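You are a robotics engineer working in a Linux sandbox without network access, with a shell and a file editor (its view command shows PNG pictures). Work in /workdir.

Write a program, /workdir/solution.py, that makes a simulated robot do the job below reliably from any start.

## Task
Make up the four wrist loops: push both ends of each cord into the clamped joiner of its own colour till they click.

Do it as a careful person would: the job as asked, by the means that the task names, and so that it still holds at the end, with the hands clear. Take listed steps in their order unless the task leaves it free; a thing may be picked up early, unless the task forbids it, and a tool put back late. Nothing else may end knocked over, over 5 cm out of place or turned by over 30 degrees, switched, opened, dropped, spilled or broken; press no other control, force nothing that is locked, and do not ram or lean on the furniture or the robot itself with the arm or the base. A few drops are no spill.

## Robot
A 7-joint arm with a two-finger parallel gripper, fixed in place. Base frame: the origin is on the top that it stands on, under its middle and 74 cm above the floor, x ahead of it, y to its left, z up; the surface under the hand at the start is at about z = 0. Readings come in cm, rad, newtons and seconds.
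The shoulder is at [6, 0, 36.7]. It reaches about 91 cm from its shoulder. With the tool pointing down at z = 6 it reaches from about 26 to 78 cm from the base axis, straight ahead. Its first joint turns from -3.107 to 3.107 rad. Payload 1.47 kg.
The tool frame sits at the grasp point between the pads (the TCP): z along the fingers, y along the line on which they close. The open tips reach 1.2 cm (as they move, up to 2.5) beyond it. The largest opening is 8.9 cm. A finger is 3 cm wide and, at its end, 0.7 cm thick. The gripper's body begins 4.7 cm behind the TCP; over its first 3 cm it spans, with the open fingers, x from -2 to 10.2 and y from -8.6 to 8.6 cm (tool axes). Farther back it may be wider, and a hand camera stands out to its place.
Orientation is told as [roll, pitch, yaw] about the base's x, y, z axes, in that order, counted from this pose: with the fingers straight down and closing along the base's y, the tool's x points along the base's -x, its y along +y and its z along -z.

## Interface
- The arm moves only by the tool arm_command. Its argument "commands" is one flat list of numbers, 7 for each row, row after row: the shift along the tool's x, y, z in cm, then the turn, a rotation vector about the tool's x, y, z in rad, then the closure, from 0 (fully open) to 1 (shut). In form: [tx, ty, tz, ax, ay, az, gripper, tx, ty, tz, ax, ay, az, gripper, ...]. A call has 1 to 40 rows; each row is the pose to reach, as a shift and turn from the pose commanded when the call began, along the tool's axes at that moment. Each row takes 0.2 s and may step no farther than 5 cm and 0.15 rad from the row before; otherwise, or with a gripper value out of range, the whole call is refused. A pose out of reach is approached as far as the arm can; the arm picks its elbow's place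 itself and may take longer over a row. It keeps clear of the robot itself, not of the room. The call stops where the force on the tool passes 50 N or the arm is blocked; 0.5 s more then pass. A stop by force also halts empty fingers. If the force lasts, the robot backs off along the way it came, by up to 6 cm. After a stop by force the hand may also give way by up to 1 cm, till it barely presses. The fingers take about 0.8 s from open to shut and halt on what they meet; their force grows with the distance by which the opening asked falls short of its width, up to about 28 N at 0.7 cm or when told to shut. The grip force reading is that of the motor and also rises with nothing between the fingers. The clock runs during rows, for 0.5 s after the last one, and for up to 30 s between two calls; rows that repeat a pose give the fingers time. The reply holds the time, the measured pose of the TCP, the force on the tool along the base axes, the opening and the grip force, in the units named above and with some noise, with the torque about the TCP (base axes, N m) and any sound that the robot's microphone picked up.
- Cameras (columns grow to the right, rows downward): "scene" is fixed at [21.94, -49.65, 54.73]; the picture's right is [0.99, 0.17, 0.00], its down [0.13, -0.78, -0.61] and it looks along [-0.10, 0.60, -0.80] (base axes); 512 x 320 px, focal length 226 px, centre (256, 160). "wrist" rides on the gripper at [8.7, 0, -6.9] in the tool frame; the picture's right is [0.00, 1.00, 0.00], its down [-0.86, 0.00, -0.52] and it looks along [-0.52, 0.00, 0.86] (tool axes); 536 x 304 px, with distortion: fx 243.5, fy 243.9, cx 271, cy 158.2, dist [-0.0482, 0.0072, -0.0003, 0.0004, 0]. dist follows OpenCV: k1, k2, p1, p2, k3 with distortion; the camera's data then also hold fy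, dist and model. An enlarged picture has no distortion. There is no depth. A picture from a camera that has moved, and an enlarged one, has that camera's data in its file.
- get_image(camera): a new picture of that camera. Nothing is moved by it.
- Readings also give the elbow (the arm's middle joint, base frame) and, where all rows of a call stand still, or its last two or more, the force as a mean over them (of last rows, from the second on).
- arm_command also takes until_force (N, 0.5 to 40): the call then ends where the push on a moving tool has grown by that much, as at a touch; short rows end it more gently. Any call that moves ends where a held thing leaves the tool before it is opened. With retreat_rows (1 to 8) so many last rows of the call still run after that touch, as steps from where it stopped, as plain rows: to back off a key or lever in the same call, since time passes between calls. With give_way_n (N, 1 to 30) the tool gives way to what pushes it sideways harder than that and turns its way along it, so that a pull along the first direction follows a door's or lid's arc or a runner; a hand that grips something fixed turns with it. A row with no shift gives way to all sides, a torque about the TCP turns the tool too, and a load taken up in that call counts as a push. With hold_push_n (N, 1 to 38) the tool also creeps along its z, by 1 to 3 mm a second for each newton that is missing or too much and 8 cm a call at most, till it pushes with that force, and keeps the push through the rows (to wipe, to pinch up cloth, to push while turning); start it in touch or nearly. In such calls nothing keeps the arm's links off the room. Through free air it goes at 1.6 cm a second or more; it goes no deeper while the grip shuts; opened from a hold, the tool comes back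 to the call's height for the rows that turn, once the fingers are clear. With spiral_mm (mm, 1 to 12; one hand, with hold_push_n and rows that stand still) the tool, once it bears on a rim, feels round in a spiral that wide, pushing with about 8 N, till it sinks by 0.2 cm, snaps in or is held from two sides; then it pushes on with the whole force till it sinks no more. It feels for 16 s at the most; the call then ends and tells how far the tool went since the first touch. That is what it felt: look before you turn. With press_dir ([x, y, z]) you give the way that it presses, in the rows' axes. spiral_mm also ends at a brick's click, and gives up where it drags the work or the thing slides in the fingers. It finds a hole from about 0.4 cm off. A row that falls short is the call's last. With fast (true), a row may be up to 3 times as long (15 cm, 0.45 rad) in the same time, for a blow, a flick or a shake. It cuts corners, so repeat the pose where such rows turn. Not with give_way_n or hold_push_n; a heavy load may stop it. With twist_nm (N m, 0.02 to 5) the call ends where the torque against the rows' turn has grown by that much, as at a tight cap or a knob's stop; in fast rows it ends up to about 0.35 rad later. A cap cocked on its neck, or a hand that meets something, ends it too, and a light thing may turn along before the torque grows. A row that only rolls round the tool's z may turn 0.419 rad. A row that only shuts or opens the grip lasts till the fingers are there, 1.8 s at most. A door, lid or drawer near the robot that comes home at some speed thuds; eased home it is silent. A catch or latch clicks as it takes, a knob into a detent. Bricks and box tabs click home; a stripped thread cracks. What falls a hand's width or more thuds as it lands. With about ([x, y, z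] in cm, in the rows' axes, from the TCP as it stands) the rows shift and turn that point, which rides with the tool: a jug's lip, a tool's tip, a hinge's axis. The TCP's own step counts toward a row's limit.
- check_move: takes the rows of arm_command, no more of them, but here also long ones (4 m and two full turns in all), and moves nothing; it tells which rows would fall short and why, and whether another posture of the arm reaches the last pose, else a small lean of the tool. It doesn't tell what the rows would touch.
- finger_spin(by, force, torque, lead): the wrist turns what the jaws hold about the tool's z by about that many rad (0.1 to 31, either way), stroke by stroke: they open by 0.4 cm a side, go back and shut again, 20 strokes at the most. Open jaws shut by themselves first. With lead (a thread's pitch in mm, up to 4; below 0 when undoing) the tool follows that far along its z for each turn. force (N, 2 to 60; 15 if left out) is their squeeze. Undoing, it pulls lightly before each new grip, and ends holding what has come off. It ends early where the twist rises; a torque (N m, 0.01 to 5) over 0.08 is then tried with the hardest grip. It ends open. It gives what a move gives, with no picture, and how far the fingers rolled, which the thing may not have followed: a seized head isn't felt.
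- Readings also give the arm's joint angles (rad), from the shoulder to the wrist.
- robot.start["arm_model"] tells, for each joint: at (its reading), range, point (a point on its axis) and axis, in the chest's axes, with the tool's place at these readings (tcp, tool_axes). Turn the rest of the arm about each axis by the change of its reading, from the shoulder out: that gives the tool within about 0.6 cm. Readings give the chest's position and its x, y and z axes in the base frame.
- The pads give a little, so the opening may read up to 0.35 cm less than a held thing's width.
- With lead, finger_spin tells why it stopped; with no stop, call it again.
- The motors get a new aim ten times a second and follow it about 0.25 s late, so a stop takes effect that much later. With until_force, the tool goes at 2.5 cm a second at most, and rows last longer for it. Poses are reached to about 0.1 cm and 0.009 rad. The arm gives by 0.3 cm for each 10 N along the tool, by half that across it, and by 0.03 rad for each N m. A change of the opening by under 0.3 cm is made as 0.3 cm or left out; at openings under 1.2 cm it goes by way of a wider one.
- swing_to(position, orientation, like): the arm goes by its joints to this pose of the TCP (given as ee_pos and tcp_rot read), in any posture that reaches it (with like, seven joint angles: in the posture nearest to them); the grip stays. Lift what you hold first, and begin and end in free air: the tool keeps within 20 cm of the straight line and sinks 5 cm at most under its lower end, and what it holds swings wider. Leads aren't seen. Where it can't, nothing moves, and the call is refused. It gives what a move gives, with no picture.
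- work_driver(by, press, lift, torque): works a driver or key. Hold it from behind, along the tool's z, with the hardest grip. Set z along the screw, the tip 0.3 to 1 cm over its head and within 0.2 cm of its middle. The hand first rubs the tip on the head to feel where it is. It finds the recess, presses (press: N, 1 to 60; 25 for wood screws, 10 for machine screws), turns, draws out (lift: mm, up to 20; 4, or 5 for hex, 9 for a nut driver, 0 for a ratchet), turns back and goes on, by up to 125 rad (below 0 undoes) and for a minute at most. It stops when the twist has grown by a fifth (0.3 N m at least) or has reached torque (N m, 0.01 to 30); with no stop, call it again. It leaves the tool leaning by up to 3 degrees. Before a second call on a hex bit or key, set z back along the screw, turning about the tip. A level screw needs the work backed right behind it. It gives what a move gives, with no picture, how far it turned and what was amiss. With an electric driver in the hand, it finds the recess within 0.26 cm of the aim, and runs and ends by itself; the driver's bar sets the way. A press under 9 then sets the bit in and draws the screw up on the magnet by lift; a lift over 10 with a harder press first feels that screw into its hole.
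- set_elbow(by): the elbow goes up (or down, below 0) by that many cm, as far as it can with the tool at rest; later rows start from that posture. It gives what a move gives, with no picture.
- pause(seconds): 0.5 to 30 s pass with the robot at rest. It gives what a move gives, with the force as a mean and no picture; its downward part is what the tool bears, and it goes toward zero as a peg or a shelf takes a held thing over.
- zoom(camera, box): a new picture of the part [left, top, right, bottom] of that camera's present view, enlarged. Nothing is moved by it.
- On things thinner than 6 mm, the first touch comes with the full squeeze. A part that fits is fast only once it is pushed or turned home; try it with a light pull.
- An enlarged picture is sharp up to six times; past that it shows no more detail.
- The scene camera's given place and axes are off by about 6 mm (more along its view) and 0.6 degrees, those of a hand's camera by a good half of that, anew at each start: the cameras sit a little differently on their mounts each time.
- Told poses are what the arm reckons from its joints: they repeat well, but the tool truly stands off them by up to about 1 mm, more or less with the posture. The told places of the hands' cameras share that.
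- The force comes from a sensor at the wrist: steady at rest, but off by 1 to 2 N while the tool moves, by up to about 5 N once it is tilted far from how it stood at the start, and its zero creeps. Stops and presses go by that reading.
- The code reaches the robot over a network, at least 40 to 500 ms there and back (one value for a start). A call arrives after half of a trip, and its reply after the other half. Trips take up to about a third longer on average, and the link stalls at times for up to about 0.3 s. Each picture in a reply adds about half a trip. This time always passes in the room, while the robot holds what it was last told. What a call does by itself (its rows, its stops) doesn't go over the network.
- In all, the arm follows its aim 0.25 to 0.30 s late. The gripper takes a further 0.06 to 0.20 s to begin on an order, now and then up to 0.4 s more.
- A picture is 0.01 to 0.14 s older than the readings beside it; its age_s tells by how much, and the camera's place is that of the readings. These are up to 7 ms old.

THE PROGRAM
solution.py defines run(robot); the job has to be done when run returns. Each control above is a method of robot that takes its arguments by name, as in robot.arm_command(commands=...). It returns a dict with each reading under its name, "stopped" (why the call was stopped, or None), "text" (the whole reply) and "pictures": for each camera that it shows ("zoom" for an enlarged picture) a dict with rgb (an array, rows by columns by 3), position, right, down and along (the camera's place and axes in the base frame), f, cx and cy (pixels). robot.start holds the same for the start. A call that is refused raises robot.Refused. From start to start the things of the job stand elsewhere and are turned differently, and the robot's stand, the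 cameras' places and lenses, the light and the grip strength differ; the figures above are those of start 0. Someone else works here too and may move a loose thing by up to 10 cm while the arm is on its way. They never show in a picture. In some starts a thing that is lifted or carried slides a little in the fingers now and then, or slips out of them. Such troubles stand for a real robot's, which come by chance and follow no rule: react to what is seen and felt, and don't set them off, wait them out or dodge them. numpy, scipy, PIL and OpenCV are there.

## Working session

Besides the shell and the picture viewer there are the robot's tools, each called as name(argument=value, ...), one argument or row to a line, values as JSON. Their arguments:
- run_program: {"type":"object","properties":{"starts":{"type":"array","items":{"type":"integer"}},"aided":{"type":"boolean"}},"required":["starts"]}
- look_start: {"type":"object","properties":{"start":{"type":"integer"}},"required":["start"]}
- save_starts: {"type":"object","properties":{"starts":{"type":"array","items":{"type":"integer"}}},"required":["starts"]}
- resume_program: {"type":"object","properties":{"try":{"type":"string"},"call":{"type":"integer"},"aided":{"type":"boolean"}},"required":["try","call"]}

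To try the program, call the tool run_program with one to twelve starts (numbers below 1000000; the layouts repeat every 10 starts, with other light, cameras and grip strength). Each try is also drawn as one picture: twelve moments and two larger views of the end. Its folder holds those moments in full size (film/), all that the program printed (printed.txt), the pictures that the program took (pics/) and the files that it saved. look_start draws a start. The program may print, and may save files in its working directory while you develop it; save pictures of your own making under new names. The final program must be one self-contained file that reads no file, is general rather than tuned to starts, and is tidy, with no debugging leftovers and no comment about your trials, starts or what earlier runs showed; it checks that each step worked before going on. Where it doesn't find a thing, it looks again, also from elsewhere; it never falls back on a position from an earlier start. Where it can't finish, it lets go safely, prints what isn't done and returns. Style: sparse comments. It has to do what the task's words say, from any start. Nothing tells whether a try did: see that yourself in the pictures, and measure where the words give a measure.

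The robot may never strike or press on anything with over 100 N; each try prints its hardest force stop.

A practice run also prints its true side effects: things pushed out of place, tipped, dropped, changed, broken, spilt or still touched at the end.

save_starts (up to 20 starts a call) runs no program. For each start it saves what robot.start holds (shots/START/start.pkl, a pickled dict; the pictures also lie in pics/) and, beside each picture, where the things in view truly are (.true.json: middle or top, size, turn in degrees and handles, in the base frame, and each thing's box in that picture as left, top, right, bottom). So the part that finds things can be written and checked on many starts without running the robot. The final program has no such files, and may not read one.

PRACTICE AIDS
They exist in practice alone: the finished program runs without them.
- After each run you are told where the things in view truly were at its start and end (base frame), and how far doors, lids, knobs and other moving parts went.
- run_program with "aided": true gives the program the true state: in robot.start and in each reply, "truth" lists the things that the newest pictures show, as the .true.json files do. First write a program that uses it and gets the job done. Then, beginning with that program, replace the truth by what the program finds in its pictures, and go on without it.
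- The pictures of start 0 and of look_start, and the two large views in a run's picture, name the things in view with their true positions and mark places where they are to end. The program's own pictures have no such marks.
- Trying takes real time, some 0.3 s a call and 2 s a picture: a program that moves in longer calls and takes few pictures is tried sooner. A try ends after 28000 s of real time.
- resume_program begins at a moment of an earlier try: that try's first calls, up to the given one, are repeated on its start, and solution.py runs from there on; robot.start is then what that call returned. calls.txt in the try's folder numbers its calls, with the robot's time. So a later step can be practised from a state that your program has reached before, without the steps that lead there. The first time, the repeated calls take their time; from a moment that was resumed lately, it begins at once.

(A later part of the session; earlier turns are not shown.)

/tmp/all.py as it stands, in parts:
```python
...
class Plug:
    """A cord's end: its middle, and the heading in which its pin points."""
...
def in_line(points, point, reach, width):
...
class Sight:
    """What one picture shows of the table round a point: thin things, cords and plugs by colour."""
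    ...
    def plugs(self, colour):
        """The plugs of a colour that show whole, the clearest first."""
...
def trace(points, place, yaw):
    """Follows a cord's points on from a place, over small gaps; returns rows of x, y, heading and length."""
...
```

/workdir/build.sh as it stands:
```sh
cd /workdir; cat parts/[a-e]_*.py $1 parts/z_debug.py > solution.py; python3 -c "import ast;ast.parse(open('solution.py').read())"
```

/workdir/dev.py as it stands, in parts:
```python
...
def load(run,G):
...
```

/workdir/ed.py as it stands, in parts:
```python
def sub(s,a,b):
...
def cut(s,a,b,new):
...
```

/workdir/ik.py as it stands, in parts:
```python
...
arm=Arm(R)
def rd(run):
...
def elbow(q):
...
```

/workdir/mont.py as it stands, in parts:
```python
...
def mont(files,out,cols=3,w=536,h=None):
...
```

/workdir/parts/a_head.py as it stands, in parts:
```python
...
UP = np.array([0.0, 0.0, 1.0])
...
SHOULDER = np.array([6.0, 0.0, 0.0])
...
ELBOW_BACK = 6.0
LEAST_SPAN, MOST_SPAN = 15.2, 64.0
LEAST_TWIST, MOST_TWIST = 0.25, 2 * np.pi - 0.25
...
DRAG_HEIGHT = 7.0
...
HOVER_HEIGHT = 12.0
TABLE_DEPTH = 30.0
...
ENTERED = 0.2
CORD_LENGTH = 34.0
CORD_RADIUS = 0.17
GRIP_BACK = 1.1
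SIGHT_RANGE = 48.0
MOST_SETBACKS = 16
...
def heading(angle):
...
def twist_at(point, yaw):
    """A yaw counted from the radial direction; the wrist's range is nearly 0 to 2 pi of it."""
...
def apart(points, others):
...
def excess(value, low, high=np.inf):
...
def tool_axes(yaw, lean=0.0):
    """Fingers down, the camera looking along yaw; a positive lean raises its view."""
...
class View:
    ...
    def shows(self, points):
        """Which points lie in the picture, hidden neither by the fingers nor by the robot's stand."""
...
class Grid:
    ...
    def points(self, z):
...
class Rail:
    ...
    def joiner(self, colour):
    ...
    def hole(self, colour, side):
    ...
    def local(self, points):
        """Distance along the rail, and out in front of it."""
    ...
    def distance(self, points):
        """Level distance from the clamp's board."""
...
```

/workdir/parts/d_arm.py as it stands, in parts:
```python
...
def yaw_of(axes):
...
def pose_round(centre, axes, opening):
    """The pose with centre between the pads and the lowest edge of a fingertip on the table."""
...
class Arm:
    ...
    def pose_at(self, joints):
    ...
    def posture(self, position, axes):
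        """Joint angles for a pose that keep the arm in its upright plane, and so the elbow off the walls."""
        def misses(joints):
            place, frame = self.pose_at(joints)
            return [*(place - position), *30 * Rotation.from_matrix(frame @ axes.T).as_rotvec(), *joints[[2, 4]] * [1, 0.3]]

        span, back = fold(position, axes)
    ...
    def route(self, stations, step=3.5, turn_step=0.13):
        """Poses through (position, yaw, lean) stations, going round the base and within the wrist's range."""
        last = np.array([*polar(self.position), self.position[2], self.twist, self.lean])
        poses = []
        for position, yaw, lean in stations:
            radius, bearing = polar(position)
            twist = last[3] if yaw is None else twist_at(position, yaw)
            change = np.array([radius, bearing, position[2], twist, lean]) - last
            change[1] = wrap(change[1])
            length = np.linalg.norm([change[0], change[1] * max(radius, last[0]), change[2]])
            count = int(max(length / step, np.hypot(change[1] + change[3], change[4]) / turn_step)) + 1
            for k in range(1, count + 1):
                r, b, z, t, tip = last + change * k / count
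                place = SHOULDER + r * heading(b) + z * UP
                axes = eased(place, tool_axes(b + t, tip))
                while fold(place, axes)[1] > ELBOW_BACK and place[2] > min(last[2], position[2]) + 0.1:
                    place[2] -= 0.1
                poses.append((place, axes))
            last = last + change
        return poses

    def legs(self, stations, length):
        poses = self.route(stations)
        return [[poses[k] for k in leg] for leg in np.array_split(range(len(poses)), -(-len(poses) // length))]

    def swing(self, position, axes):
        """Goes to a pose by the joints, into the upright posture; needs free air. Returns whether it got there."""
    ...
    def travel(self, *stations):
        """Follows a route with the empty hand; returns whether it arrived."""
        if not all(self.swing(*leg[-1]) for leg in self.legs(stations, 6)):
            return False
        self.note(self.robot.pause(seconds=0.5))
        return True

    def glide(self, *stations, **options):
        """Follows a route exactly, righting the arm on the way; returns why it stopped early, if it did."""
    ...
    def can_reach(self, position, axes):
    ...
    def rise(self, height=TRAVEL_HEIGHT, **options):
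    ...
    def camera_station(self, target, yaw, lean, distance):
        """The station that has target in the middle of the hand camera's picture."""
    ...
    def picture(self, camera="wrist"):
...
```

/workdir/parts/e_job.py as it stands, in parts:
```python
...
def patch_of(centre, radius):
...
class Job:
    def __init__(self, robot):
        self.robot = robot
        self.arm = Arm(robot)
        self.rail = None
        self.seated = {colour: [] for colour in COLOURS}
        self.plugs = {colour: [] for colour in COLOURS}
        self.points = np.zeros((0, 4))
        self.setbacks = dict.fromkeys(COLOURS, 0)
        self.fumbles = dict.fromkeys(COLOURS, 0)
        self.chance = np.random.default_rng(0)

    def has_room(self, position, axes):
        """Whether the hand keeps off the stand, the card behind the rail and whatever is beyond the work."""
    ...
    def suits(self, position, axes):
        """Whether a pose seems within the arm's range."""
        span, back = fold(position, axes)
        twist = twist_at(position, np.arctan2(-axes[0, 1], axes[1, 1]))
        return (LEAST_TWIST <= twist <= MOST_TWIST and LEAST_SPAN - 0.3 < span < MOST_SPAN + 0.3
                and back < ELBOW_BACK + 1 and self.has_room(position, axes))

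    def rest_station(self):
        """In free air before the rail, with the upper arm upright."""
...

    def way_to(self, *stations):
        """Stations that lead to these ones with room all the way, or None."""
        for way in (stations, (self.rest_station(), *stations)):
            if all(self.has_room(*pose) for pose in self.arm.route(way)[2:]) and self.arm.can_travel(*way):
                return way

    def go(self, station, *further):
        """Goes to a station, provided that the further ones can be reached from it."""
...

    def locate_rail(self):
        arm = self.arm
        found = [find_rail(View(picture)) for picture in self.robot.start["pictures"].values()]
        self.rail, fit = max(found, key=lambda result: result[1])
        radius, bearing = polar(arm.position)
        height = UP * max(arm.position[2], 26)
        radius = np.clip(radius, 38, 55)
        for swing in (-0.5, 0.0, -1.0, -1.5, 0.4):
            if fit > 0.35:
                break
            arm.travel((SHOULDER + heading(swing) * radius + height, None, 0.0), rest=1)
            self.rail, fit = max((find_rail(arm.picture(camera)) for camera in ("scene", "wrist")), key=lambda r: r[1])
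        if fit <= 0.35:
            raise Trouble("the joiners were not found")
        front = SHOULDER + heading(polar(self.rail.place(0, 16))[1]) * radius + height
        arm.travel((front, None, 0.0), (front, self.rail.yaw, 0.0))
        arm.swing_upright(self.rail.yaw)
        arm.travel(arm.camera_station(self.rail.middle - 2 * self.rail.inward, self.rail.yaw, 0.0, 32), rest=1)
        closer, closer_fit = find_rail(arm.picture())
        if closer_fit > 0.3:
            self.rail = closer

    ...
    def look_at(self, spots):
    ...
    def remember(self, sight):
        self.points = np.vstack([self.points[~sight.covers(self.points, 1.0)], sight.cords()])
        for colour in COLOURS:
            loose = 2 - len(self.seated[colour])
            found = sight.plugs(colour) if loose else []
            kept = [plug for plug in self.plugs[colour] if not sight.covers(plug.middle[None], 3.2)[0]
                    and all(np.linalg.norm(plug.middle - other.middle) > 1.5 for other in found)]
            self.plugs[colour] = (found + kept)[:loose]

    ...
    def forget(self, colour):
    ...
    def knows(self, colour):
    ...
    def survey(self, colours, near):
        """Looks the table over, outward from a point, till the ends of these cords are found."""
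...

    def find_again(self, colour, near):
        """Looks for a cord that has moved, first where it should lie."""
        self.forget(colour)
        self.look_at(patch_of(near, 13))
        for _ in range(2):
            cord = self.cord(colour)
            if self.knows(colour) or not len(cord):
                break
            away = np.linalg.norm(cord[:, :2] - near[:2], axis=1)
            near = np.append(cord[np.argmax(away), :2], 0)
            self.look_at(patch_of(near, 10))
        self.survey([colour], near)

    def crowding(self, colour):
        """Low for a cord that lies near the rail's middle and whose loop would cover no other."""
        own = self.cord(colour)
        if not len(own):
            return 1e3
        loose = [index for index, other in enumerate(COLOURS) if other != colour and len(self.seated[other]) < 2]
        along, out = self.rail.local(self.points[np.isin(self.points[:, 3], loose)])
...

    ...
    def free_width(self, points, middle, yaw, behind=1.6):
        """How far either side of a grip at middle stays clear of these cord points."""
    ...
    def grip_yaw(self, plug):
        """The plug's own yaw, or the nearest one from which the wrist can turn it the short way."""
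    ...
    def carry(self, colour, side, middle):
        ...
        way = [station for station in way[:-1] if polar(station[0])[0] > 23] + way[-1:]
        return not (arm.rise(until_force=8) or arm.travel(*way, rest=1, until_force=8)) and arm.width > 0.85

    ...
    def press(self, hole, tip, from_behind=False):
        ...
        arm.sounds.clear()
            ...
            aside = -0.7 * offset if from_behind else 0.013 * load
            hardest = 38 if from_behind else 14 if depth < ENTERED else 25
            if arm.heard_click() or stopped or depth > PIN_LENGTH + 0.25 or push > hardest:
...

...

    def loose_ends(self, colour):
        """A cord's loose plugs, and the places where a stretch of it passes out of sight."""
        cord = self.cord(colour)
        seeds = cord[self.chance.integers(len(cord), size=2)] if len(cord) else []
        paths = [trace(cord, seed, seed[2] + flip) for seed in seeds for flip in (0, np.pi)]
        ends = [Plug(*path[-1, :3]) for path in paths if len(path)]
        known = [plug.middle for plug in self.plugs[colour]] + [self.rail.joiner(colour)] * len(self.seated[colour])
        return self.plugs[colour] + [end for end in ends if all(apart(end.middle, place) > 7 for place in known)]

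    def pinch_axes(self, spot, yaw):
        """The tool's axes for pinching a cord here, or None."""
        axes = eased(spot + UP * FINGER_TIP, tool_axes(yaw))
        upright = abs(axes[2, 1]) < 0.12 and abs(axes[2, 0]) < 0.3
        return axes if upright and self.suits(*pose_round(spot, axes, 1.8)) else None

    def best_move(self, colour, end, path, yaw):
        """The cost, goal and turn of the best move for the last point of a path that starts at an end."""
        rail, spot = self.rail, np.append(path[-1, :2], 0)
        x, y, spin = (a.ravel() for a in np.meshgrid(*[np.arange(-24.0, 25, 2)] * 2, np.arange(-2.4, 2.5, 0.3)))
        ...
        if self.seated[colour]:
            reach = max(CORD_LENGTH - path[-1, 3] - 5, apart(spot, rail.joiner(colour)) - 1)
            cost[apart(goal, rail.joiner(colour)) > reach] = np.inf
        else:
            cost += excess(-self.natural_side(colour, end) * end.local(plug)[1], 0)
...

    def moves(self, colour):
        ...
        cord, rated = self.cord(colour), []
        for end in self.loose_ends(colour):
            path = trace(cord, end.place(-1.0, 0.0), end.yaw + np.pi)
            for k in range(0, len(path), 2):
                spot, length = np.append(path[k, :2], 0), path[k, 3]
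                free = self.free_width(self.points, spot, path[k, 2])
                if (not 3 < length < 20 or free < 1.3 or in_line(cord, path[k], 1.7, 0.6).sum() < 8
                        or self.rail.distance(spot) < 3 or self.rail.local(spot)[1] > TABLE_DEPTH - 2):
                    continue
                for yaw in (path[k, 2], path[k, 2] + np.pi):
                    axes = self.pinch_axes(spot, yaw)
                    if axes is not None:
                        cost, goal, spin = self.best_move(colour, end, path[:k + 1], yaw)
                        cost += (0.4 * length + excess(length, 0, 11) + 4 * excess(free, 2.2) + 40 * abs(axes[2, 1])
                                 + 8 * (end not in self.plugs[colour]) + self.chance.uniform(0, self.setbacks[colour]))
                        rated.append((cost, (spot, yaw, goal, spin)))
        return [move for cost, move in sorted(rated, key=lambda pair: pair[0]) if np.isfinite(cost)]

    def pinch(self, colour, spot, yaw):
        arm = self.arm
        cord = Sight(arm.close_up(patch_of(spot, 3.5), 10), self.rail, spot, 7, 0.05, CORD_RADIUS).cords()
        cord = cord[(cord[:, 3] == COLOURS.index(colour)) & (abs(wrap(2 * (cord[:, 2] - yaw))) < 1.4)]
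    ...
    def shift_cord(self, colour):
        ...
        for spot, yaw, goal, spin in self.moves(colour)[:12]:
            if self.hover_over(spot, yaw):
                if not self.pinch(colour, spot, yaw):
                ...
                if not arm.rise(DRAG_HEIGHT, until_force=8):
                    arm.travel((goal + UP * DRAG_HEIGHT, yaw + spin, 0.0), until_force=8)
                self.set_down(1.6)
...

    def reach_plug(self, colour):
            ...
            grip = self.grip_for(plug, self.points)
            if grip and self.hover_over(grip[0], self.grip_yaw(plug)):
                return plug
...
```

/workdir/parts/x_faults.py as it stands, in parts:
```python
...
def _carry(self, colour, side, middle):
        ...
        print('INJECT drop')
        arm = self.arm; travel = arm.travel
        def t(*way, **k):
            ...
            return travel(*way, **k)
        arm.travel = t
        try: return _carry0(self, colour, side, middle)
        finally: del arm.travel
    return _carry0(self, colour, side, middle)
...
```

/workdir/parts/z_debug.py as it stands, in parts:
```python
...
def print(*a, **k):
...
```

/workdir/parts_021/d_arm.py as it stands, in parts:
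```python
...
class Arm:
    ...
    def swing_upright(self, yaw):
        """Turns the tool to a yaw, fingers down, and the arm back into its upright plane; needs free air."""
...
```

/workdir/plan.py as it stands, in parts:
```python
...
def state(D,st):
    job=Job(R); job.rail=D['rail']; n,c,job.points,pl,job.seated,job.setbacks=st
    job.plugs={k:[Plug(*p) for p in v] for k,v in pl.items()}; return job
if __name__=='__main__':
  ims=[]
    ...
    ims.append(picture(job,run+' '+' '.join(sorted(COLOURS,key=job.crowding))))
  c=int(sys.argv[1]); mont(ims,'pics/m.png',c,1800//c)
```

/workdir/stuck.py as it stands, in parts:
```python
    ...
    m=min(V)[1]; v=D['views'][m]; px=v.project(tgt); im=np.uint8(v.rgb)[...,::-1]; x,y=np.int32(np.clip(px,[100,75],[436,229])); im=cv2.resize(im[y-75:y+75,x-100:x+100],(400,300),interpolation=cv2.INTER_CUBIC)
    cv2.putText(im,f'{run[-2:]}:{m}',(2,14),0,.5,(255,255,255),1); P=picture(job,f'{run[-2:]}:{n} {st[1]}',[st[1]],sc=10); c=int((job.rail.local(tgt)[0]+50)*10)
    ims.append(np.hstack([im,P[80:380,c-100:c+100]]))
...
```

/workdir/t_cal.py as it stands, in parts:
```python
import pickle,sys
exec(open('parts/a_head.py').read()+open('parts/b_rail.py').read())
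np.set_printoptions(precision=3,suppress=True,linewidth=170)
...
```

```bash
cd /workdir && cat > /tmp/e4.py <<'EOF'
import sys; sys.path.insert(0,'/workdir')
from ed import *
p='parts/a_head.py'; s=open(p).read()
s=sub(s,"LEAST_SPAN, MOST_SPAN = 15.2,","LEAST_SPAN, MOST_SPAN = 15.8,")
open(p,'w').write(s)
p='parts/d_arm.py'; s=open(p).read()
s=sub(s,"""            return [*(place - position), *30 * Rotation.from_matrix(frame @ axes.T).as_rotvec(), *joints[[2, 4]] * [1, 0.3]]
""","""            tilt = Rotation.from_matrix(frame @ axes.T).as_rotvec()
            return [*(place - position), *30 * tilt, joints[2], 0.3 * joints[4]]
""")
open(p,'w').write(s)
p='parts/e_job.py'; s=open(p).read()
s=sub(s,"""        twist = twist_at(position, np.arctan2(-axes[0, 1], axes[1, 1]))
""","""        twist = twist_at(position, yaw_of(axes))
""")
s=cut(s,"    def way_to(","    def locate_rail",'''    def go(self, station):
        """Takes the empty hand to a station by a way that has room; returns whether it arrived."""
        self.arm.rise()
        for way in ((station,), (self.rest_station(), station)):
            if all(self.has_room(*pose) for pose in self.arm.route(way)[2:]):
                return self.arm.travel(*way)
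        return False

    def hover_over(self, centre, axes):
        """Goes over a spot; returns whether the hand can come down on it from there."""
        high = centre * [1, 1, 0] + UP * HOVER_HEIGHT
        return self.go((high, yaw_of(axes), 0.0)) and self.arm.can_reach(*pose_round(centre, axes, 1.8))

''')
s=sub(s,"""            arm.travel((SHOULDER + heading(swing) * radius + height, None, 0.0), rest=1)
""","""            arm.glide((SHOULDER + heading(swing) * radius + height, None, 0.0))
""")
s=sub(s,"""        arm.travel((front, None, 0.0), (front, self.rail.yaw, 0.0))
        arm.swing_upright(self.rail.yaw)
        arm.travel(arm.camera_station(self.rail.middle - 2 * self.rail.inward, self.rail.yaw, 0.0, 32), rest=1)
""","""        arm.glide((front, None, 0.0))
        arm.travel((front, self.rail.yaw, 0.0),
                   arm.camera_station(self.rail.middle - 2 * self.rail.inward, self.rail.yaw, 0.0, 32))
""")
s=sub(s,"arm.travel(*way, rest=1, until_force=8))","arm.glide(*way, until_force=8))")
s=sub(s,"arm.travel((goal + UP * DRAG_HEIGHT, yaw + spin, 0.0), until_force=8)","arm.glide((goal + UP * DRAG_HEIGHT, yaw + spin, 0.0), until_force=5)")
s=sub(s,"            if self.hover_over(spot, yaw):","            if self.hover_over(spot, self.pinch_axes(spot, yaw)):")
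s=sub(s,"self.hover_over(grip[0], self.grip_yaw(plug))","self.hover_over(*grip[:2])")
s=sub(s,"14 if depth < ENTERED else 25","14 if depth < ENTERED else 30")
open(p,'w').write(s)
EOF
python3 /tmp/e4.py; grep -n "arm.yaw\|self.arm.travel\|arm.travel\|strain\|can_travel\|route(" parts/[de]_*.py; cat > ik2.py <<'EOF'
from ik import *
W=[]
for run in sorted(glob.glob('runs/021*')+glob.glob('runs/022*[48]')):
    T=rd(run[5:]); seg=[]; worst=np.array([0,99,0,0,0,0.]); info=None
    goals=[t for t,u in zip(T,T[1:]) if 'travel<go' in t[1] and 'travel<go' not in u[1]]
    starts=[t for t,u in zip(T,T[1:]) if 'travel<go' not in t[1] and 'travel<go' in u[1]]
    for a,b in zip(starts,goals):
        arm.position,arm.axes=a[2],a[3]; q=arm.joints=arm.posture(a[2],a[3])
        lean=np.arcsin(-b[3][2,0])
        for leg in arm.legs([(b[2],yaw_of(b[3]),lean)],6):
            q2=arm.posture(*leg[-1]); P=np.array([arm.pose_at(q+(q2-q)*s)[0] for s in np.linspace(0,1,9)]); E=np.array([elbow(q+(q2-q)*s) for s in np.linspace(0,1,9)])
            L=np.array([p for p,_ in leg]+[P[0]]); dev=np.linalg.norm(P[:,None]-L,axis=2).min(1).max()
            sag=min(P[0,2],P[-1,2])-P[:,2].min(); res=np.linalg.norm(P[-1]-leg[-1][0])
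            W.append((dev,sag,E[:,1].max(),abs(q2[2]),abs(q2[4]),res,abs(q2-q).max(),P[:,2].min())); q=q2
W=np.array(W); print(len(W)); print('dev sag ey q3 q5 res dq minz'); print(np.percentile(W,[0,50,90,99,100],axis=0))
EOF
python3 ik2.py
```

```text
parts/d_arm.py:140:    def route(self, stations, step=3.5, turn_step=0.13):
parts/d_arm.py:162:        poses = self.route(stations)
parts/e_job.py:46:            if all(self.has_room(*pose) for pose in self.arm.route(way)[2:]):
parts/e_job.py:47:                return self.arm.travel(*way)
parts/e_job.py:71:        arm.travel((front, self.rail.yaw, 0.0),
363
dev sag ey q3 q5 res dq minz
[[  0.     0.   -22.74   0.     0.     0.     0.09   8.72]
 [  0.91   0.    -2.43   0.     0.     0.     0.57  10.47]
 [  1.55   0.     0.69   0.     0.13   0.     0.84  14.83]
 [  1.71   0.     3.57   0.04   0.84   0.     1.13  19.51]
 [  1.85   0.     4.64   0.04   0.96   0.01   1.26  19.99]]
```

```bash
cd /workdir && cat > /tmp/e5.py <<'EOF'
import sys; sys.path.insert(0,'/workdir')
from ed import *
p='parts/d_arm.py'; s=open(p).read()
s=sub(s,"def route(self, stations, step=3.5, turn_step=0.13):","def route(self, stations):")
s=sub(s,"int(max(length / step, np.hypot(change[1] + change[3], change[4]) / turn_step)) + 1","int(max(length / 3.5, np.hypot(change[1] + change[3], change[4]) / 0.13)) + 1")
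s=sub(s,"""    def legs(self, stations, length):
        poses = self.route(stations)
        return [[poses[k] for k in leg] for leg in np.array_split(range(len(poses)), -(-len(poses) // length))]
""","""    def legs(self, stations):
        poses = self.route(stations)
        return [[poses[k] for k in leg] for leg in np.array_split(range(len(poses)), (len(poses) + 5) // 6)]
""")
s=s.replace("self.legs(stations, 6)","self.legs(stations)")
open(p,'w').write(s)
p='parts/e_job.py'; s=open(p).read()
s=sub(s,"""        arm.travel((front, self.rail.yaw, 0.0),
                   arm.camera_station(self.rail.middle - 2 * self.rail.inward, self.rail.yaw, 0.0, 32))
""","""        arm.swing(front, tool_axes(self.rail.yaw))
        arm.travel(arm.camera_station(self.rail.middle - 2 * self.rail.inward, self.rail.yaw, 0.0, 32))
""")
s=sub(s,"""        self.points = np.zeros((0, 4))
""","""        self.points = np.zeros((0, 4))
        self.eye = None
""")
s=sub(s,"""        self.points = np.vstack([self.points[~sight""","""        self.eye = sight.view.position
        self.points = np.vstack([self.points[~sight""")
s=cut(s,"    def find_again","    def crowding",'''    def find_again(self, colour, near):
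        """Looks for a cord that has moved, first where it should lie."""
        self.forget(colour)
        self.look_at(patch_of(near, 13))
        for _ in range(2):
            cord = self.cord(colour)
            if self.knows(colour) or not len(cord):
                break
            near = np.append(cord[np.argmax(apart(cord, near)), :2], 0)
            self.look_at(patch_of(near, 10))
        if len(self.cord(colour)) < POINTS_PER_CORD * 0.85:
            self.survey([colour], near)
        cord = self.cord(colour)
        if len(cord) and not self.knows(colour):
            self.look_at(patch_of(np.append(np.median(cord[:, :2], 0), 0), 10))

''')
s=cut(s,"    def loose_ends","    def pinch_axes",'''    def loose_ends(self, colour):
        """A cord's loose plugs, and its other ends in sight that lead neither to these nor into a hole."""
        cord, ends = self.cord(colour), list(self.plugs[colour])
        known = [plug.middle for plug in ends]
        for side in self.seated[colour]:
            barrel = self.rail.hole(colour, side) - self.rail.inward
            known.append(self.eye + (barrel - self.eye) * self.eye[2] / (self.eye[2] - barrel[2]))
        for seed in self.chance.permutation(cord)[:3]:
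            paths = [trace(cord, seed, seed[2] + flip) for flip in (0, np.pi)]
            tips = [Plug(*path[-1, :3]) for path in paths if len(path)]
            for place in known:
                gaps = [apart(tip.middle, place) + self.chance.uniform(0, 0.5 * self.setbacks[colour]) for tip in tips]
                if min(gaps, default=9) < 7 + 0.5 * self.setbacks[colour] and tips:
                    del tips[np.argmin(gaps)]
            ends += tips
        return ends

''')
s=sub(s,'''    def best_move(self, colour, end, path, yaw):
        """The cost, goal and turn of the best move for the last point of a path that starts at an end."""
''','''    def best_move(self, colour, end, path, yaw, slack):
        """The cost, goal and turn of the best move for the last point of a path that starts at an end.

        slack is the length of cord beyond that point.
        """
''')
s=sub(s,"""            reach = max(CORD_LENGTH - path[-1, 3] - 5, apart(spot, rail.joiner(colour)) - 1)
            cost[apart(goal, rail.joiner(colour)) > reach] = np.inf
""","""            cost[apart(goal, rail.joiner(colour)) > max(slack - 5, apart(spot, rail.joiner(colour)) - 1)] = np.inf
""")
s=cut(s,"        for end in self.loose_ends(colour):","        return [move for cost",'''        for end in self.loose_ends(colour):
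            path = trace(cord, end.place(-1.0, 0.0), end.yaw + np.pi)
            whole, doubt = CORD_LENGTH, 0.0
            if len(path) and end not in self.plugs[colour]:
                whole = min(path[-1, 3] + apart(path[-1], self.rail.joiner(colour)) + 1, CORD_LENGTH)
                doubt = 8 + excess(path[-1, 3], 26)
            for k in range(0, len(path), 2):
                spot, length = np.append(path[k, :2], 0), path[k, 3]
                free = self.free_width(self.points, spot, path[k, 2])
                if (not 3 < length < 20 or free < 1.3 or in_line(cord, path[k], 1.7, 0.6).sum() < 8
                        or self.rail.distance(spot) < 3 or self.rail.local(spot)[1] > TABLE_DEPTH - 2):
                    continue
                for yaw in (path[k, 2], path[k, 2] + np.pi):
                    axes = self.pinch_axes(spot, yaw)
                    if axes is not None:
                        cost, goal, spin = self.best_move(colour, end, path[:k + 1], yaw, whole - length)
                        cost += (0.4 * length + excess(length, 0, 11) + 4 * excess(free, 2.2) + 40 * abs(axes[2, 1])
                                 + doubt + self.chance.uniform(0, self.setbacks[colour]))
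                        rated.append((cost, (spot, yaw, goal, spin)))
''')
open(p,'w').write(s)
p='parts/a_head.py'; s=open(p).read()
s=sub(s,"CORD_RADIUS = 0.17\n","CORD_RADIUS = 0.17\nPOINTS_PER_CORD = 130\n")
open(p,'w').write(s)
p='plan.py'; s=open(p).read()
s=sub(s,"; return job\n","; job.eye=D['views'][max(m for m,v in D['views'].items() if m<=n and v.who[1]=='look_at')].position; return job\n")
open(p,'w').write(s)
EOF
python3 /tmp/e5.py; cat > stuck2.py <<'EOF'
# planner on single views (the first look after the state) 
from plan import *
ims=[]
for a in sys.argv[1:]:
    run,n=a.split(':'); n=int(n); D=load(run,G); k=[s[0] for s in D['states']].index(n); st=D['states'][k]; job=state(D,st)
    prev=D['states'][k-1][0]; tgt=job.rail.joiner(st[1])-job.rail.inward*10; tgt[2]=0
    V=[(np.linalg.norm((v.position-tgt)[:2])-60*v.shows(patch_of(tgt,9)).mean(),m) for m,v in D['views'].items() if prev<m<=n and v.who[1]=='look_at']
    m=min(V)[1]; v=D['views'][m]; job.remember(Sight(v,job.rail,*v.args)); job.setbacks[st[1]]=1
    P=picture(job,f'{run[-2:]}:{n} {st[1]}',[st[1]],sc=10); c=int((job.rail.local(tgt)[0]+50)*10)
    im=P[100:420,c-150:c+150].copy(); cv2.putText(im,f'{run[-2:]}:{n}',(2,14),0,.5,(0,0,0),1); ims.append(im)
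mont(ims,'pics/m.png',5,300,320)
EOF
python3 stuck2.py 022_start41:497 022_start41:580 022_start41:744 022_start41:1056 022_start42:524 022_start42:892 022_start42:979 022_start43:281 022_start43:913 022_start44:118 022_start44:360 022_start44:704 022_start48:522 022_start48:611 022_start48:1038 | cut -c1-30
```

```text
41:497 black black 70 0.6s [(a
41:580 black black 20 0.2s [(a
41:744 black black 18 0.2s [(a
41:1056 black black 8 0.1s [(a
42:524 green green 58 0.5s [(a
43:281 blue blue 20 0.2s [(arr
43:913 blue blue 12 0.1s [(arr
44:118 blue blue 86 0.8s [(arr
44:360 red red 54 0.5s [(array
44:704 red red 66 0.6s [(array
48:522 black black 58 0.5s [(a
48:611 black black 24 0.3s [(a
48:1038 black black 8 0.1s [(a
```

View /workdir/pics/m.png

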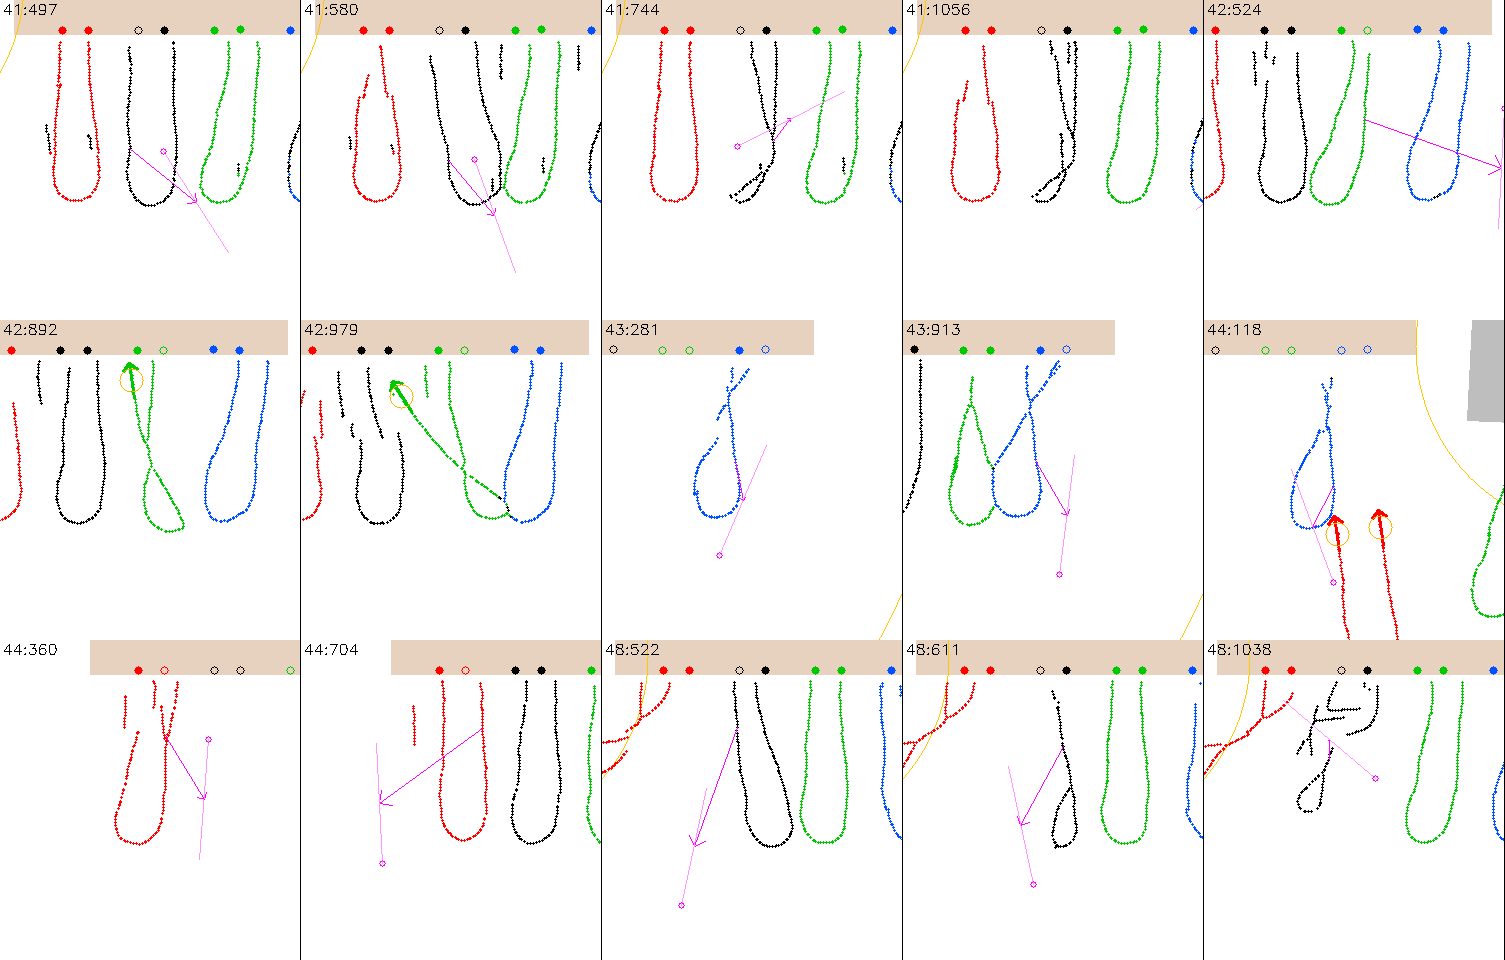

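```bash
cd /workdir && sed -i 's/travel = arm.travel/travel = arm.glide/; s/arm.travel = t/arm.glide = t/; s/del arm.travel/del arm.glide/' parts/x_faults.py && sed -i "s/arm.legs(\[(b\[2\],yaw_of(b\[3\]),lean)\],6)/arm.legs([(b[2],yaw_of(b[3]),lean)])/" ik2.py && sh build.sh parts/x_faults.py && awk 'length>120{print FILENAME":"FNR": "$0}' parts/[a-e]_*.py
```

```text
(no output)
```

run_program(
  starts=[40,41,42,43,44,45,46,47,48,49],
  aided=true,
)

```text
start 40: the program ran to its end; ended at 1185 s after 823 calls; force stops 0; side effects: none; picture: runs/023_start40/film.png
truly, at the start (base frame, cm): red loop cord middle [54.7, -23.6, 0.3]; red cord end middle [49.7, -15.0, 0.5], turned 17.0 degrees; red cord end middle [54.0, -13.7, 0.5], turned 17.0 degrees; black loop cord middle [9.7, -29.6, 0.2]; black cord end middle [9.4, -19.7, 0.5], turned -11.0 degrees; black cord end middle [13.7, -20.5, 0.5], turned -11.0 degrees; green loop cord middle [78.5, -14.5, 0.3]; green cord end middle [76.2, -4.9, 0.5], turned 1.0 degrees; green cord end middle [80.6, -4.8, 0.5], turned 1.0 degrees; blue loop cord middle [19.1, -14.6, 0.3]; wrist loop card middle [34.2, 16.2, 9.0], turned 3.0 degrees
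truly, at the end (base frame, cm): red loop cord middle [31.6, -13.2, 1.6]; red cord end middle [29.9, -3.8, 2.9], turned 2.0 degrees; red cord end middle [32.5, -3.5, 2.9], turned 3.0 degrees; black loop cord middle [37.8, -12.2, 1.9]; black cord end middle [40.1, -3.3, 3.0], turned 2.0 degrees; green loop cord middle [46.9, -12.5, 1.6]; green cord end middle [45.1, -3.0, 2.9], turned 2.0 degrees; green cord end middle [47.7, -3.0, 3.0], turned 3.0 degrees; blue loop cord middle [54.8, -12.1, 1.6]; blue cord end middle [52.7, -2.6, 3.0], turned 3.0 degrees; blue cord end middle [55.3, -2.6, 2.9], turned 3.0 degrees; wrist loop card middle [34.2, 16.2, 9.0], turned 3.0 degrees
END t 1185.4 calls 823 pics 89 real 2106 failures {'red': 2, 'black': 9, 'green': 2, 'blue': 6}

start 41: the program ran to its end; ended at 1009 s after 726 calls; force stops 0; side effects: none; picture: runs/023_start41/film.png
truly, at the start (base frame, cm): red loop cord middle [49.5, -30.7, 0.3]; red cord end middle [47.8, -20.9, 0.5], turned -3.0 degrees; red cord end middle [52.2, -21.2, 0.5], turned -3.0 degrees; black loop cord middle [10.0, -29.9, 0.3]; green loop cord middle [70.8, -35.4, 0.3]; green cord end middle [67.8, -25.9, 0.5], turned 5.0 degrees; green cord end middle [72.2, -25.5, 0.5], turned 5.0 degrees; blue loop cord middle [18.6, -15.2, 0.3]; wrist loop card middle [46.5, 8.2, 9.0], turned -8.0 degrees
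truly, at the end (base frame, cm): red loop cord middle [27.8, -17.5, 1.6]; red cord end middle [27.6, -8.0, 2.9], turned -6.0 degrees; red cord end middle [30.2, -8.1, 3.0], turned -6.0 degrees; black loop cord middle [34.9, -17.9, 2.0]; black cord end middle [37.7, -9.0, 3.0], turned -6.0 degrees; green loop cord middle [42.8, -19.1, 1.6]; green cord end middle [42.7, -9.6, 2.9], turned -6.0 degrees; green cord end middle [45.3, -9.8, 2.9], turned -6.0 degrees; blue loop cord middle [50.9, -20.0, 1.6]; blue cord end middle [50.3, -10.4, 2.9], turned -6.0 degrees; blue cord end middle [52.8, -10.6, 3.0], turned -6.0 degrees; wrist loop card middle [46.5, 8.2, 9.0], turned -8.0 degrees
END t 1009.0 calls 726 pics 96 real 1666 failures {'red': 2, 'black': 9, 'green': 2, 'blue': 5}

start 42: the program ran to its end; ended at 1407 s after 916 calls; force stops 0; side effects: none; picture: runs/023_start42/film.png
truly, at the start (base frame, cm): red loop cord middle [61.6, -16.3, 0.3]; red cord end middle [64.8, -6.9, 0.5], turned -32.0 degrees; red cord end middle [68.6, -9.3, 0.5], turned -32.0 degrees; black loop cord middle [8.8, -24.5, 0.3]; black cord end middle [11.3, -14.8, 0.5], turned -27.0 degrees; black cord end middle [15.2, -16.8, 0.5], turned -27.0 degrees; green loop cord middle [77.8, -8.7, 0.3]; green cord end middle [75.0, 0.8, 0.5], turned 4.0 degrees; green cord end middle [79.4, 1.1, 0.5], turned 4.0 degrees; blue loop cord middle [35.7, -18.3, 0.3]; blue cord end middle [35.7, -8.4, 0.5], turned 13.0 degrees; wrist loop card middle [44.4, 14.5, 9.0], turned 6.0 degrees
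truly, at the end (base frame, cm): red loop cord middle [33.3, -13.4, 1.6]; red cord end middle [31.1, -4.0, 2.9], turned 4.0 degrees; black loop cord middle [40.4, -12.9, 1.6]; black cord end middle [38.7, -3.5, 2.9], turned 4.0 degrees; black cord end middle [41.3, -3.2, 2.9], turned 4.0 degrees; green loop cord middle [48.0, -14.1, 1.7]; green cord end middle [46.3, -2.9, 2.9], turned 3.0 degrees; green cord end middle [49.7, -8.7, 0.7], turned 29.0 degrees; blue loop cord middle [54.6, -11.0, 2.5]; blue cord end middle [53.9, -2.4, 2.9], turned 3.0 degrees; blue cord end middle [56.5, -2.2, 3.0], turned 4.0 degrees; wrist loop card middle [44.4, 14.5, 9.0], turned 6.0 degrees
STOP 562 straight<fit_end<work_on stopped in row 4: the held thing left the tool; the commanded pose is now the measured one
STOP 656 straight<fit_end<work_on stopped in row 4: the held thing left the tool; the commanded pose is now the measured one
Stopped: dev limit
Not done: the green loop has 1 of its 2 ends in.
END t 1406.5 calls 916 pics 108 real 2480 failures {'red': 4, 'black': 3, 'green': 17, 'blue': 2}

start 43: the program ran to its end; ended at 864 s after 545 calls; force stops 0; side effects: none; picture: runs/023_start43/film.png
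truly, at the start (base frame, cm): red loop cord middle [48.1, -36.2, 0.3]; red cord end middle [47.7, -26.3, 0.5], turned -11.0 degrees; red cord end middle [52.0, -27.1, 0.5], turned -11.0 degrees; black loop cord middle [8.9, -32.7, 0.2]; green loop cord middle [74.6, -26.0, 0.3]; green cord end middle [71.6, -16.5, 0.5], turned 5.0 degrees; green cord end middle [76.0, -16.2, 0.5], turned 5.0 degrees; blue loop cord middle [29.6, -33.4, 0.3]; wrist loop card middle [42.3, 7.7, 9.0], turned -10.0 degrees
truly, at the end (base frame, cm): red loop cord middle [29.7, -19.8, 1.5]; red cord end middle [30.2, -10.2, 2.9], turned -11.0 degrees; black loop cord middle [36.6, -21.1, 1.6]; black cord end middle [37.6, -11.8, 2.9], turned -11.0 degrees; black cord end middle [40.2, -12.1, 2.9], turned -11.0 degrees; green loop cord middle [44.4, -22.8, 1.6]; green cord end middle [45.1, -13.3, 2.9], turned -11.0 degrees; green cord end middle [47.7, -13.6, 3.0], turned -11.0 degrees; blue loop cord middle [53.1, -24.0, 1.5]; blue cord end middle [55.1, -15.1, 3.0], turned -11.0 degrees; blue cord end middle [52.6, -14.7, 3.0], turned -11.0 degrees; wrist loop card middle [42.3, 7.7, 9.0], turned -10.0 degrees
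END t 864.4 calls 545 pics 67 real 1552 failures {'red': 2, 'black': 4, 'green': 2, 'blue': 4}

start 44: the program ran to its end; ended at 1287 s after 849 calls; force stops 0; side effects: none; picture: runs/023_start44/film.png
truly, at the start (base frame, cm): red loop cord middle [35.1, -21.7, 0.2]; red cord end middle [25.9, -25.6, 0.5], turned 100.0 degrees; red cord end middle [25.2, -21.3, 0.5], turned 100.0 degrees; black loop cord middle [15.3, -73.3, 0.3]; black cord end middle [5.4, -72.4, 0.5], turned 72.0 degrees; black cord end middle [6.8, -68.2, 0.5], turned 72.0 degrees; green loop cord middle [26.4, -8.3, 0.3]; green cord end middle [16.5, -8.0, 0.5], turned 75.0 degrees; green cord end middle [17.6, -3.7, 0.5], turned 75.0 degrees; blue loop cord middle [17.2, -52.6, 0.3]; blue cord end middle [10.6, -60.0, 0.5], turned 125.0 degrees; blue cord end middle [8.0, -56.5, 0.5], turned 125.0 degrees
truly, at the end (base frame, cm): red loop cord middle [18.2, -46.3, 1.7]; red cord end middle [9.1, -48.7, 3.0], turned 93.0 degrees; red cord end middle [9.0, -46.1, 2.9], turned 93.0 degrees; black loop cord middle [18.0, -38.5, 0.9]; black cord end middle [8.9, -41.1, 2.9], turned 93.0 degrees; green loop cord middle [18.0, -31.6, 1.6]; green cord end middle [8.4, -33.5, 3.0], turned 92.0 degrees; green cord end middle [8.5, -30.9, 3.0], turned 92.0 degrees; blue loop cord middle [20.1, -24.0, 2.3]; blue cord end middle [27.2, -33.8, 0.7], turned 44.0 degrees; blue cord end middle [8.1, -23.3, 2.9], turned -87.0 degrees; wrist loop card middle [-11.7, -43.5, 9.0], turned 92.0 degrees
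Stopped: dev limit
Not done: the blue loop has 1 of its 2 ends in.
END t 1286.7 calls 849 pics 106 real 2170 failures {'red': 4, 'black': 2, 'green': 4, 'blue': 16}

start 45: the program ran to its end; ended at 1196 s after 782 calls; force stops 0; side effects: none; picture: runs/023_start45/film.png
truly, at the start (base frame, cm): red loop cord middle [75.2, -8.9, 0.3]; black loop cord middle [19.4, -18.0, 0.3]; black cord end middle [17.8, -8.2, 0.5], turned -3.0 degrees; black cord end middle [22.2, -8.4, 0.5], turned -3.0 degrees; green loop cord middle [71.5, -24.6, 0.3]; green cord end middle [73.9, -14.9, 0.5], turned -27.0 degrees; green cord end middle [77.9, -16.9, 0.5], turned -27.0 degrees; blue loop cord middle [31.9, -33.3, 0.2]; blue cord end middle [26.0, -25.3, 0.5], turned 23.0 degrees; blue cord end middle [30.1, -23.5, 0.5], turned 23.0 degrees
truly, at the end (base frame, cm): red loop cord middle [30.8, -16.0, 1.6]; red cord end middle [29.9, -6.4, 3.0], turned -1.0 degrees; red cord end middle [32.5, -6.5, 3.0], turned -1.0 degrees; black loop cord middle [38.6, -16.2, 1.6]; black cord end middle [40.1, -6.6, 2.9], turned -1.0 degrees; green loop cord middle [46.7, -14.6, 4.6]; green cord end middle [45.1, -6.7, 3.0], turned -1.0 degrees; green cord end middle [47.7, -6.7, 3.0], turned -1.0 degrees; blue loop cord middle [53.9, -16.4, 1.6]; blue cord end middle [52.7, -6.8, 2.9], turned -1.0 degrees; blue cord end middle [55.3, -6.9, 3.0], turned -1.0 degrees; wrist loop card middle [49.0, 11.6, 9.0], turned 4.0 degrees
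END t 1195.9 calls 782 pics 101 real 1976 failures {'red': 2, 'black': 4, 'green': 14, 'blue': 2}

start 46: the program ran to its end; ended at 942 s after 605 calls; force stops 0; side effects: none; picture: runs/023_start46/film.png
truly, at the start (base frame, cm): red loop cord middle [61.2, -2.1, 0.3]; red cord end middle [56.9, 6.8, 0.5], turned 12.0 degrees; red cord end middle [61.2, 7.8, 0.5], turned 12.0 degrees; black loop cord middle [8.9, -27.3, 0.3]; black cord end middle [8.5, -17.4, 0.5], turned 15.0 degrees; green loop cord middle [70.8, -7.3, 0.3]; green cord end middle [64.0, -0.1, 0.5], turned 30.0 degrees; green cord end middle [67.6, 2.1, 0.5], turned 32.0 degrees; blue loop cord middle [18.4, -24.8, 0.3]; wrist loop card middle [38.4, 19.6, 9.0], turned 0.0 degrees
truly, at the end (base frame, cm): red loop cord middle [26.5, -11.0, 1.6]; red cord end middle [24.1, -1.7, 2.9], turned 9.0 degrees; red cord end middle [26.7, -1.4, 2.9], turned 8.0 degrees; black loop cord middle [35.2, -9.6, 2.0]; green loop cord middle [41.6, -8.8, 1.6]; green cord end middle [39.1, 0.5, 2.9], turned 9.0 degrees; green cord end middle [41.7, 1.0, 3.0], turned 9.0 degrees; blue loop cord middle [49.7, -7.5, 1.6]; blue cord end middle [46.6, 1.7, 3.0], turned 9.0 degrees; blue cord end middle [49.2, 2.1, 3.0], turned 9.0 degrees; wrist loop card middle [38.4, 19.6, 9.0], turned 0.0 degrees
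END t 942.1 calls 605 pics 72 real 1630 failures {'red': 4, 'black': 5, 'green': 2, 'blue': 2}

start 47: the program ran to its end; ended at 1451 s after 941 calls; force stops 0; side effects: none; picture: runs/023_start47/film.png
truly, at the start (base frame, cm): red loop cord middle [65.3, -29.3, 0.2]; red cord end middle [58.7, -21.9, 0.5], turned 28.0 degrees; red cord end middle [62.6, -19.8, 0.5], turned 28.0 degrees; black loop cord middle [17.9, -16.7, 0.3]; black cord end middle [14.3, -7.5, 0.5], turned 9.0 degrees; black cord end middle [18.6, -6.8, 0.5], turned 9.0 degrees; green loop cord middle [78.4, -12.3, 0.3]; green cord end middle [74.0, -3.4, 0.5], turned 14.0 degrees; green cord end middle [78.3, -2.4, 0.5], turned 14.0 degrees; blue loop cord middle [21.2, -8.6, 0.4]; blue cord end middle [15.6, -1.0, 0.5], turned 33.0 degrees; blue cord end middle [19.3, 1.4, 0.5], turned 33.0 degrees; wrist loop card middle [42.2, 16.2, 9.0], turned 1.0 degrees
truly, at the end (base frame, cm): red loop cord middle [33.2, -15.0, 1.1]; red cord end middle [30.1, -8.4, 0.6], turned -1.0 degrees; red cord end middle [32.8, -3.3, 2.9], turned 4.0 degrees; black loop cord middle [36.5, -12.7, 1.1]; black cord end middle [37.8, -3.1, 3.0], turned 3.0 degrees; black cord end middle [41.9, -5.0, 0.5], turned -17.0 degrees; green loop cord middle [47.0, -11.3, 2.2]; green cord end middle [45.4, -2.7, 2.9], turned -176.0 degrees; green cord end middle [48.0, -2.5, 3.0], turned 4.0 degrees; blue loop cord middle [52.0, -11.0, 1.6]; blue cord end middle [53.0, -2.2, 2.9], turned 3.0 degrees; blue cord end middle [55.6, -2.1, 2.9], turned 3.0 degrees; wrist loop card middle [42.2, 16.2, 9.0], turned 1.0 degrees
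STOP 711 swing<travel<go the held thing left the tool; the commanded pose is now the measured one
Stopped: dev limit
Not done: the red loop has 1 of its 2 ends in.
END t 1451.3 calls 941 pics 108 real 2497 failures {'red': 10, 'black': 5, 'green': 6, 'blue': 5}

start 48: the program ran to its end; ended at 858 s after 600 calls; force stops 0; side effects: none; picture: runs/023_start48/film.png
truly, at the start (base frame, cm): red loop cord middle [57.7, -4.1, 0.3]; red cord end middle [60.7, 5.4, 0.5], turned -31.0 degrees; red cord end middle [64.5, 3.2, 0.5], turned -31.0 degrees; black loop cord middle [7.6, -23.9, 0.3]; green loop cord middle [72.5, -19.7, 0.3]; green cord end middle [70.9, -9.9, 0.5], turned -3.0 degrees; green cord end middle [75.3, -10.1, 0.5], turned -3.0 degrees; blue loop cord middle [19.9, -30.0, 0.2]; wrist loop card middle [37.6, 16.4, 9.0], turned 6.0 degrees
truly, at the end (base frame, cm): red loop cord middle [22.9, -8.5, 1.5]; red cord end middle [26.1, -1.5, 3.0], turned 2.0 degrees; red cord end middle [28.7, -1.4, 3.0], turned 2.0 degrees; black loop cord middle [35.8, -10.7, 1.6]; green loop cord middle [43.1, -10.6, 1.6]; green cord end middle [41.3, -1.2, 2.9], turned 1.0 degrees; green cord end middle [43.9, -1.0, 2.9], turned 2.0 degrees; blue loop cord middle [50.9, -10.3, 1.6]; blue cord end middle [48.9, -0.9, 3.0], turned 2.0 degrees; blue cord end middle [51.5, -0.8, 3.0], turned 2.0 degrees; wrist loop card middle [37.6, 16.4, 9.0], turned 6.0 degrees
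END t 858.2 calls 600 pics 70 real 1506 failures {'red': 2, 'black': 6, 'green': 2, 'blue': 4}

start 49: the program ran to its end; ended at 956 s after 696 calls; force stops 0; side effects: none; picture: runs/023_start49/film.png
truly, at the start (base frame, cm): red loop cord middle [61.1, -7.3, 0.3]; red cord end middle [53.5, -0.9, 0.5], turned 37.0 degrees; red cord end middle [57.0, 1.7, 0.5], turned 37.0 degrees; black loop cord middle [21.0, -21.8, 0.3]; black cord end middle [16.1, -13.2, 0.5], turned 17.0 degrees; black cord end middle [20.3, -11.9, 0.5], turned 17.0 degrees; green loop cord middle [78.8, -14.7, 0.2]; green cord end middle [74.9, -5.5, 0.5], turned 10.0 degrees; green cord end middle [79.2, -4.7, 0.5], turned 10.0 degrees; blue loop cord middle [35.0, -25.0, 0.2]; blue cord end middle [35.8, -15.1, 0.5], turned -18.0 degrees; blue cord end middle [40.0, -16.4, 0.5], turned -18.0 degrees
truly, at the end (base frame, cm): red loop cord middle [35.7, -6.8, 1.7]; red cord end middle [31.4, 2.0, 3.0], turned 13.0 degrees; red cord end middle [33.9, 2.5, 2.9], turned 13.0 degrees; black loop cord middle [41.9, -5.3, 1.6]; black cord end middle [41.3, 4.3, 2.9], turned 13.0 degrees; green loop cord middle [47.8, -3.6, 2.1]; green cord end middle [46.2, 5.4, 3.0], turned 12.0 degrees; green cord end middle [48.7, 6.0, 2.9], turned 13.0 degrees; blue loop cord middle [57.1, -1.8, 1.6]; blue cord end middle [53.6, 7.2, 3.0], turned 13.0 degrees; blue cord end middle [56.1, 7.8, 2.9], turned 13.0 degrees; wrist loop card middle [29.3, 22.0, 9.0], turned 16.0 degrees
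END t 955.9 calls 696 pics 82 real 1747 failures {'red': 5, 'black': 3, 'green': 6, 'blue': 3}
```

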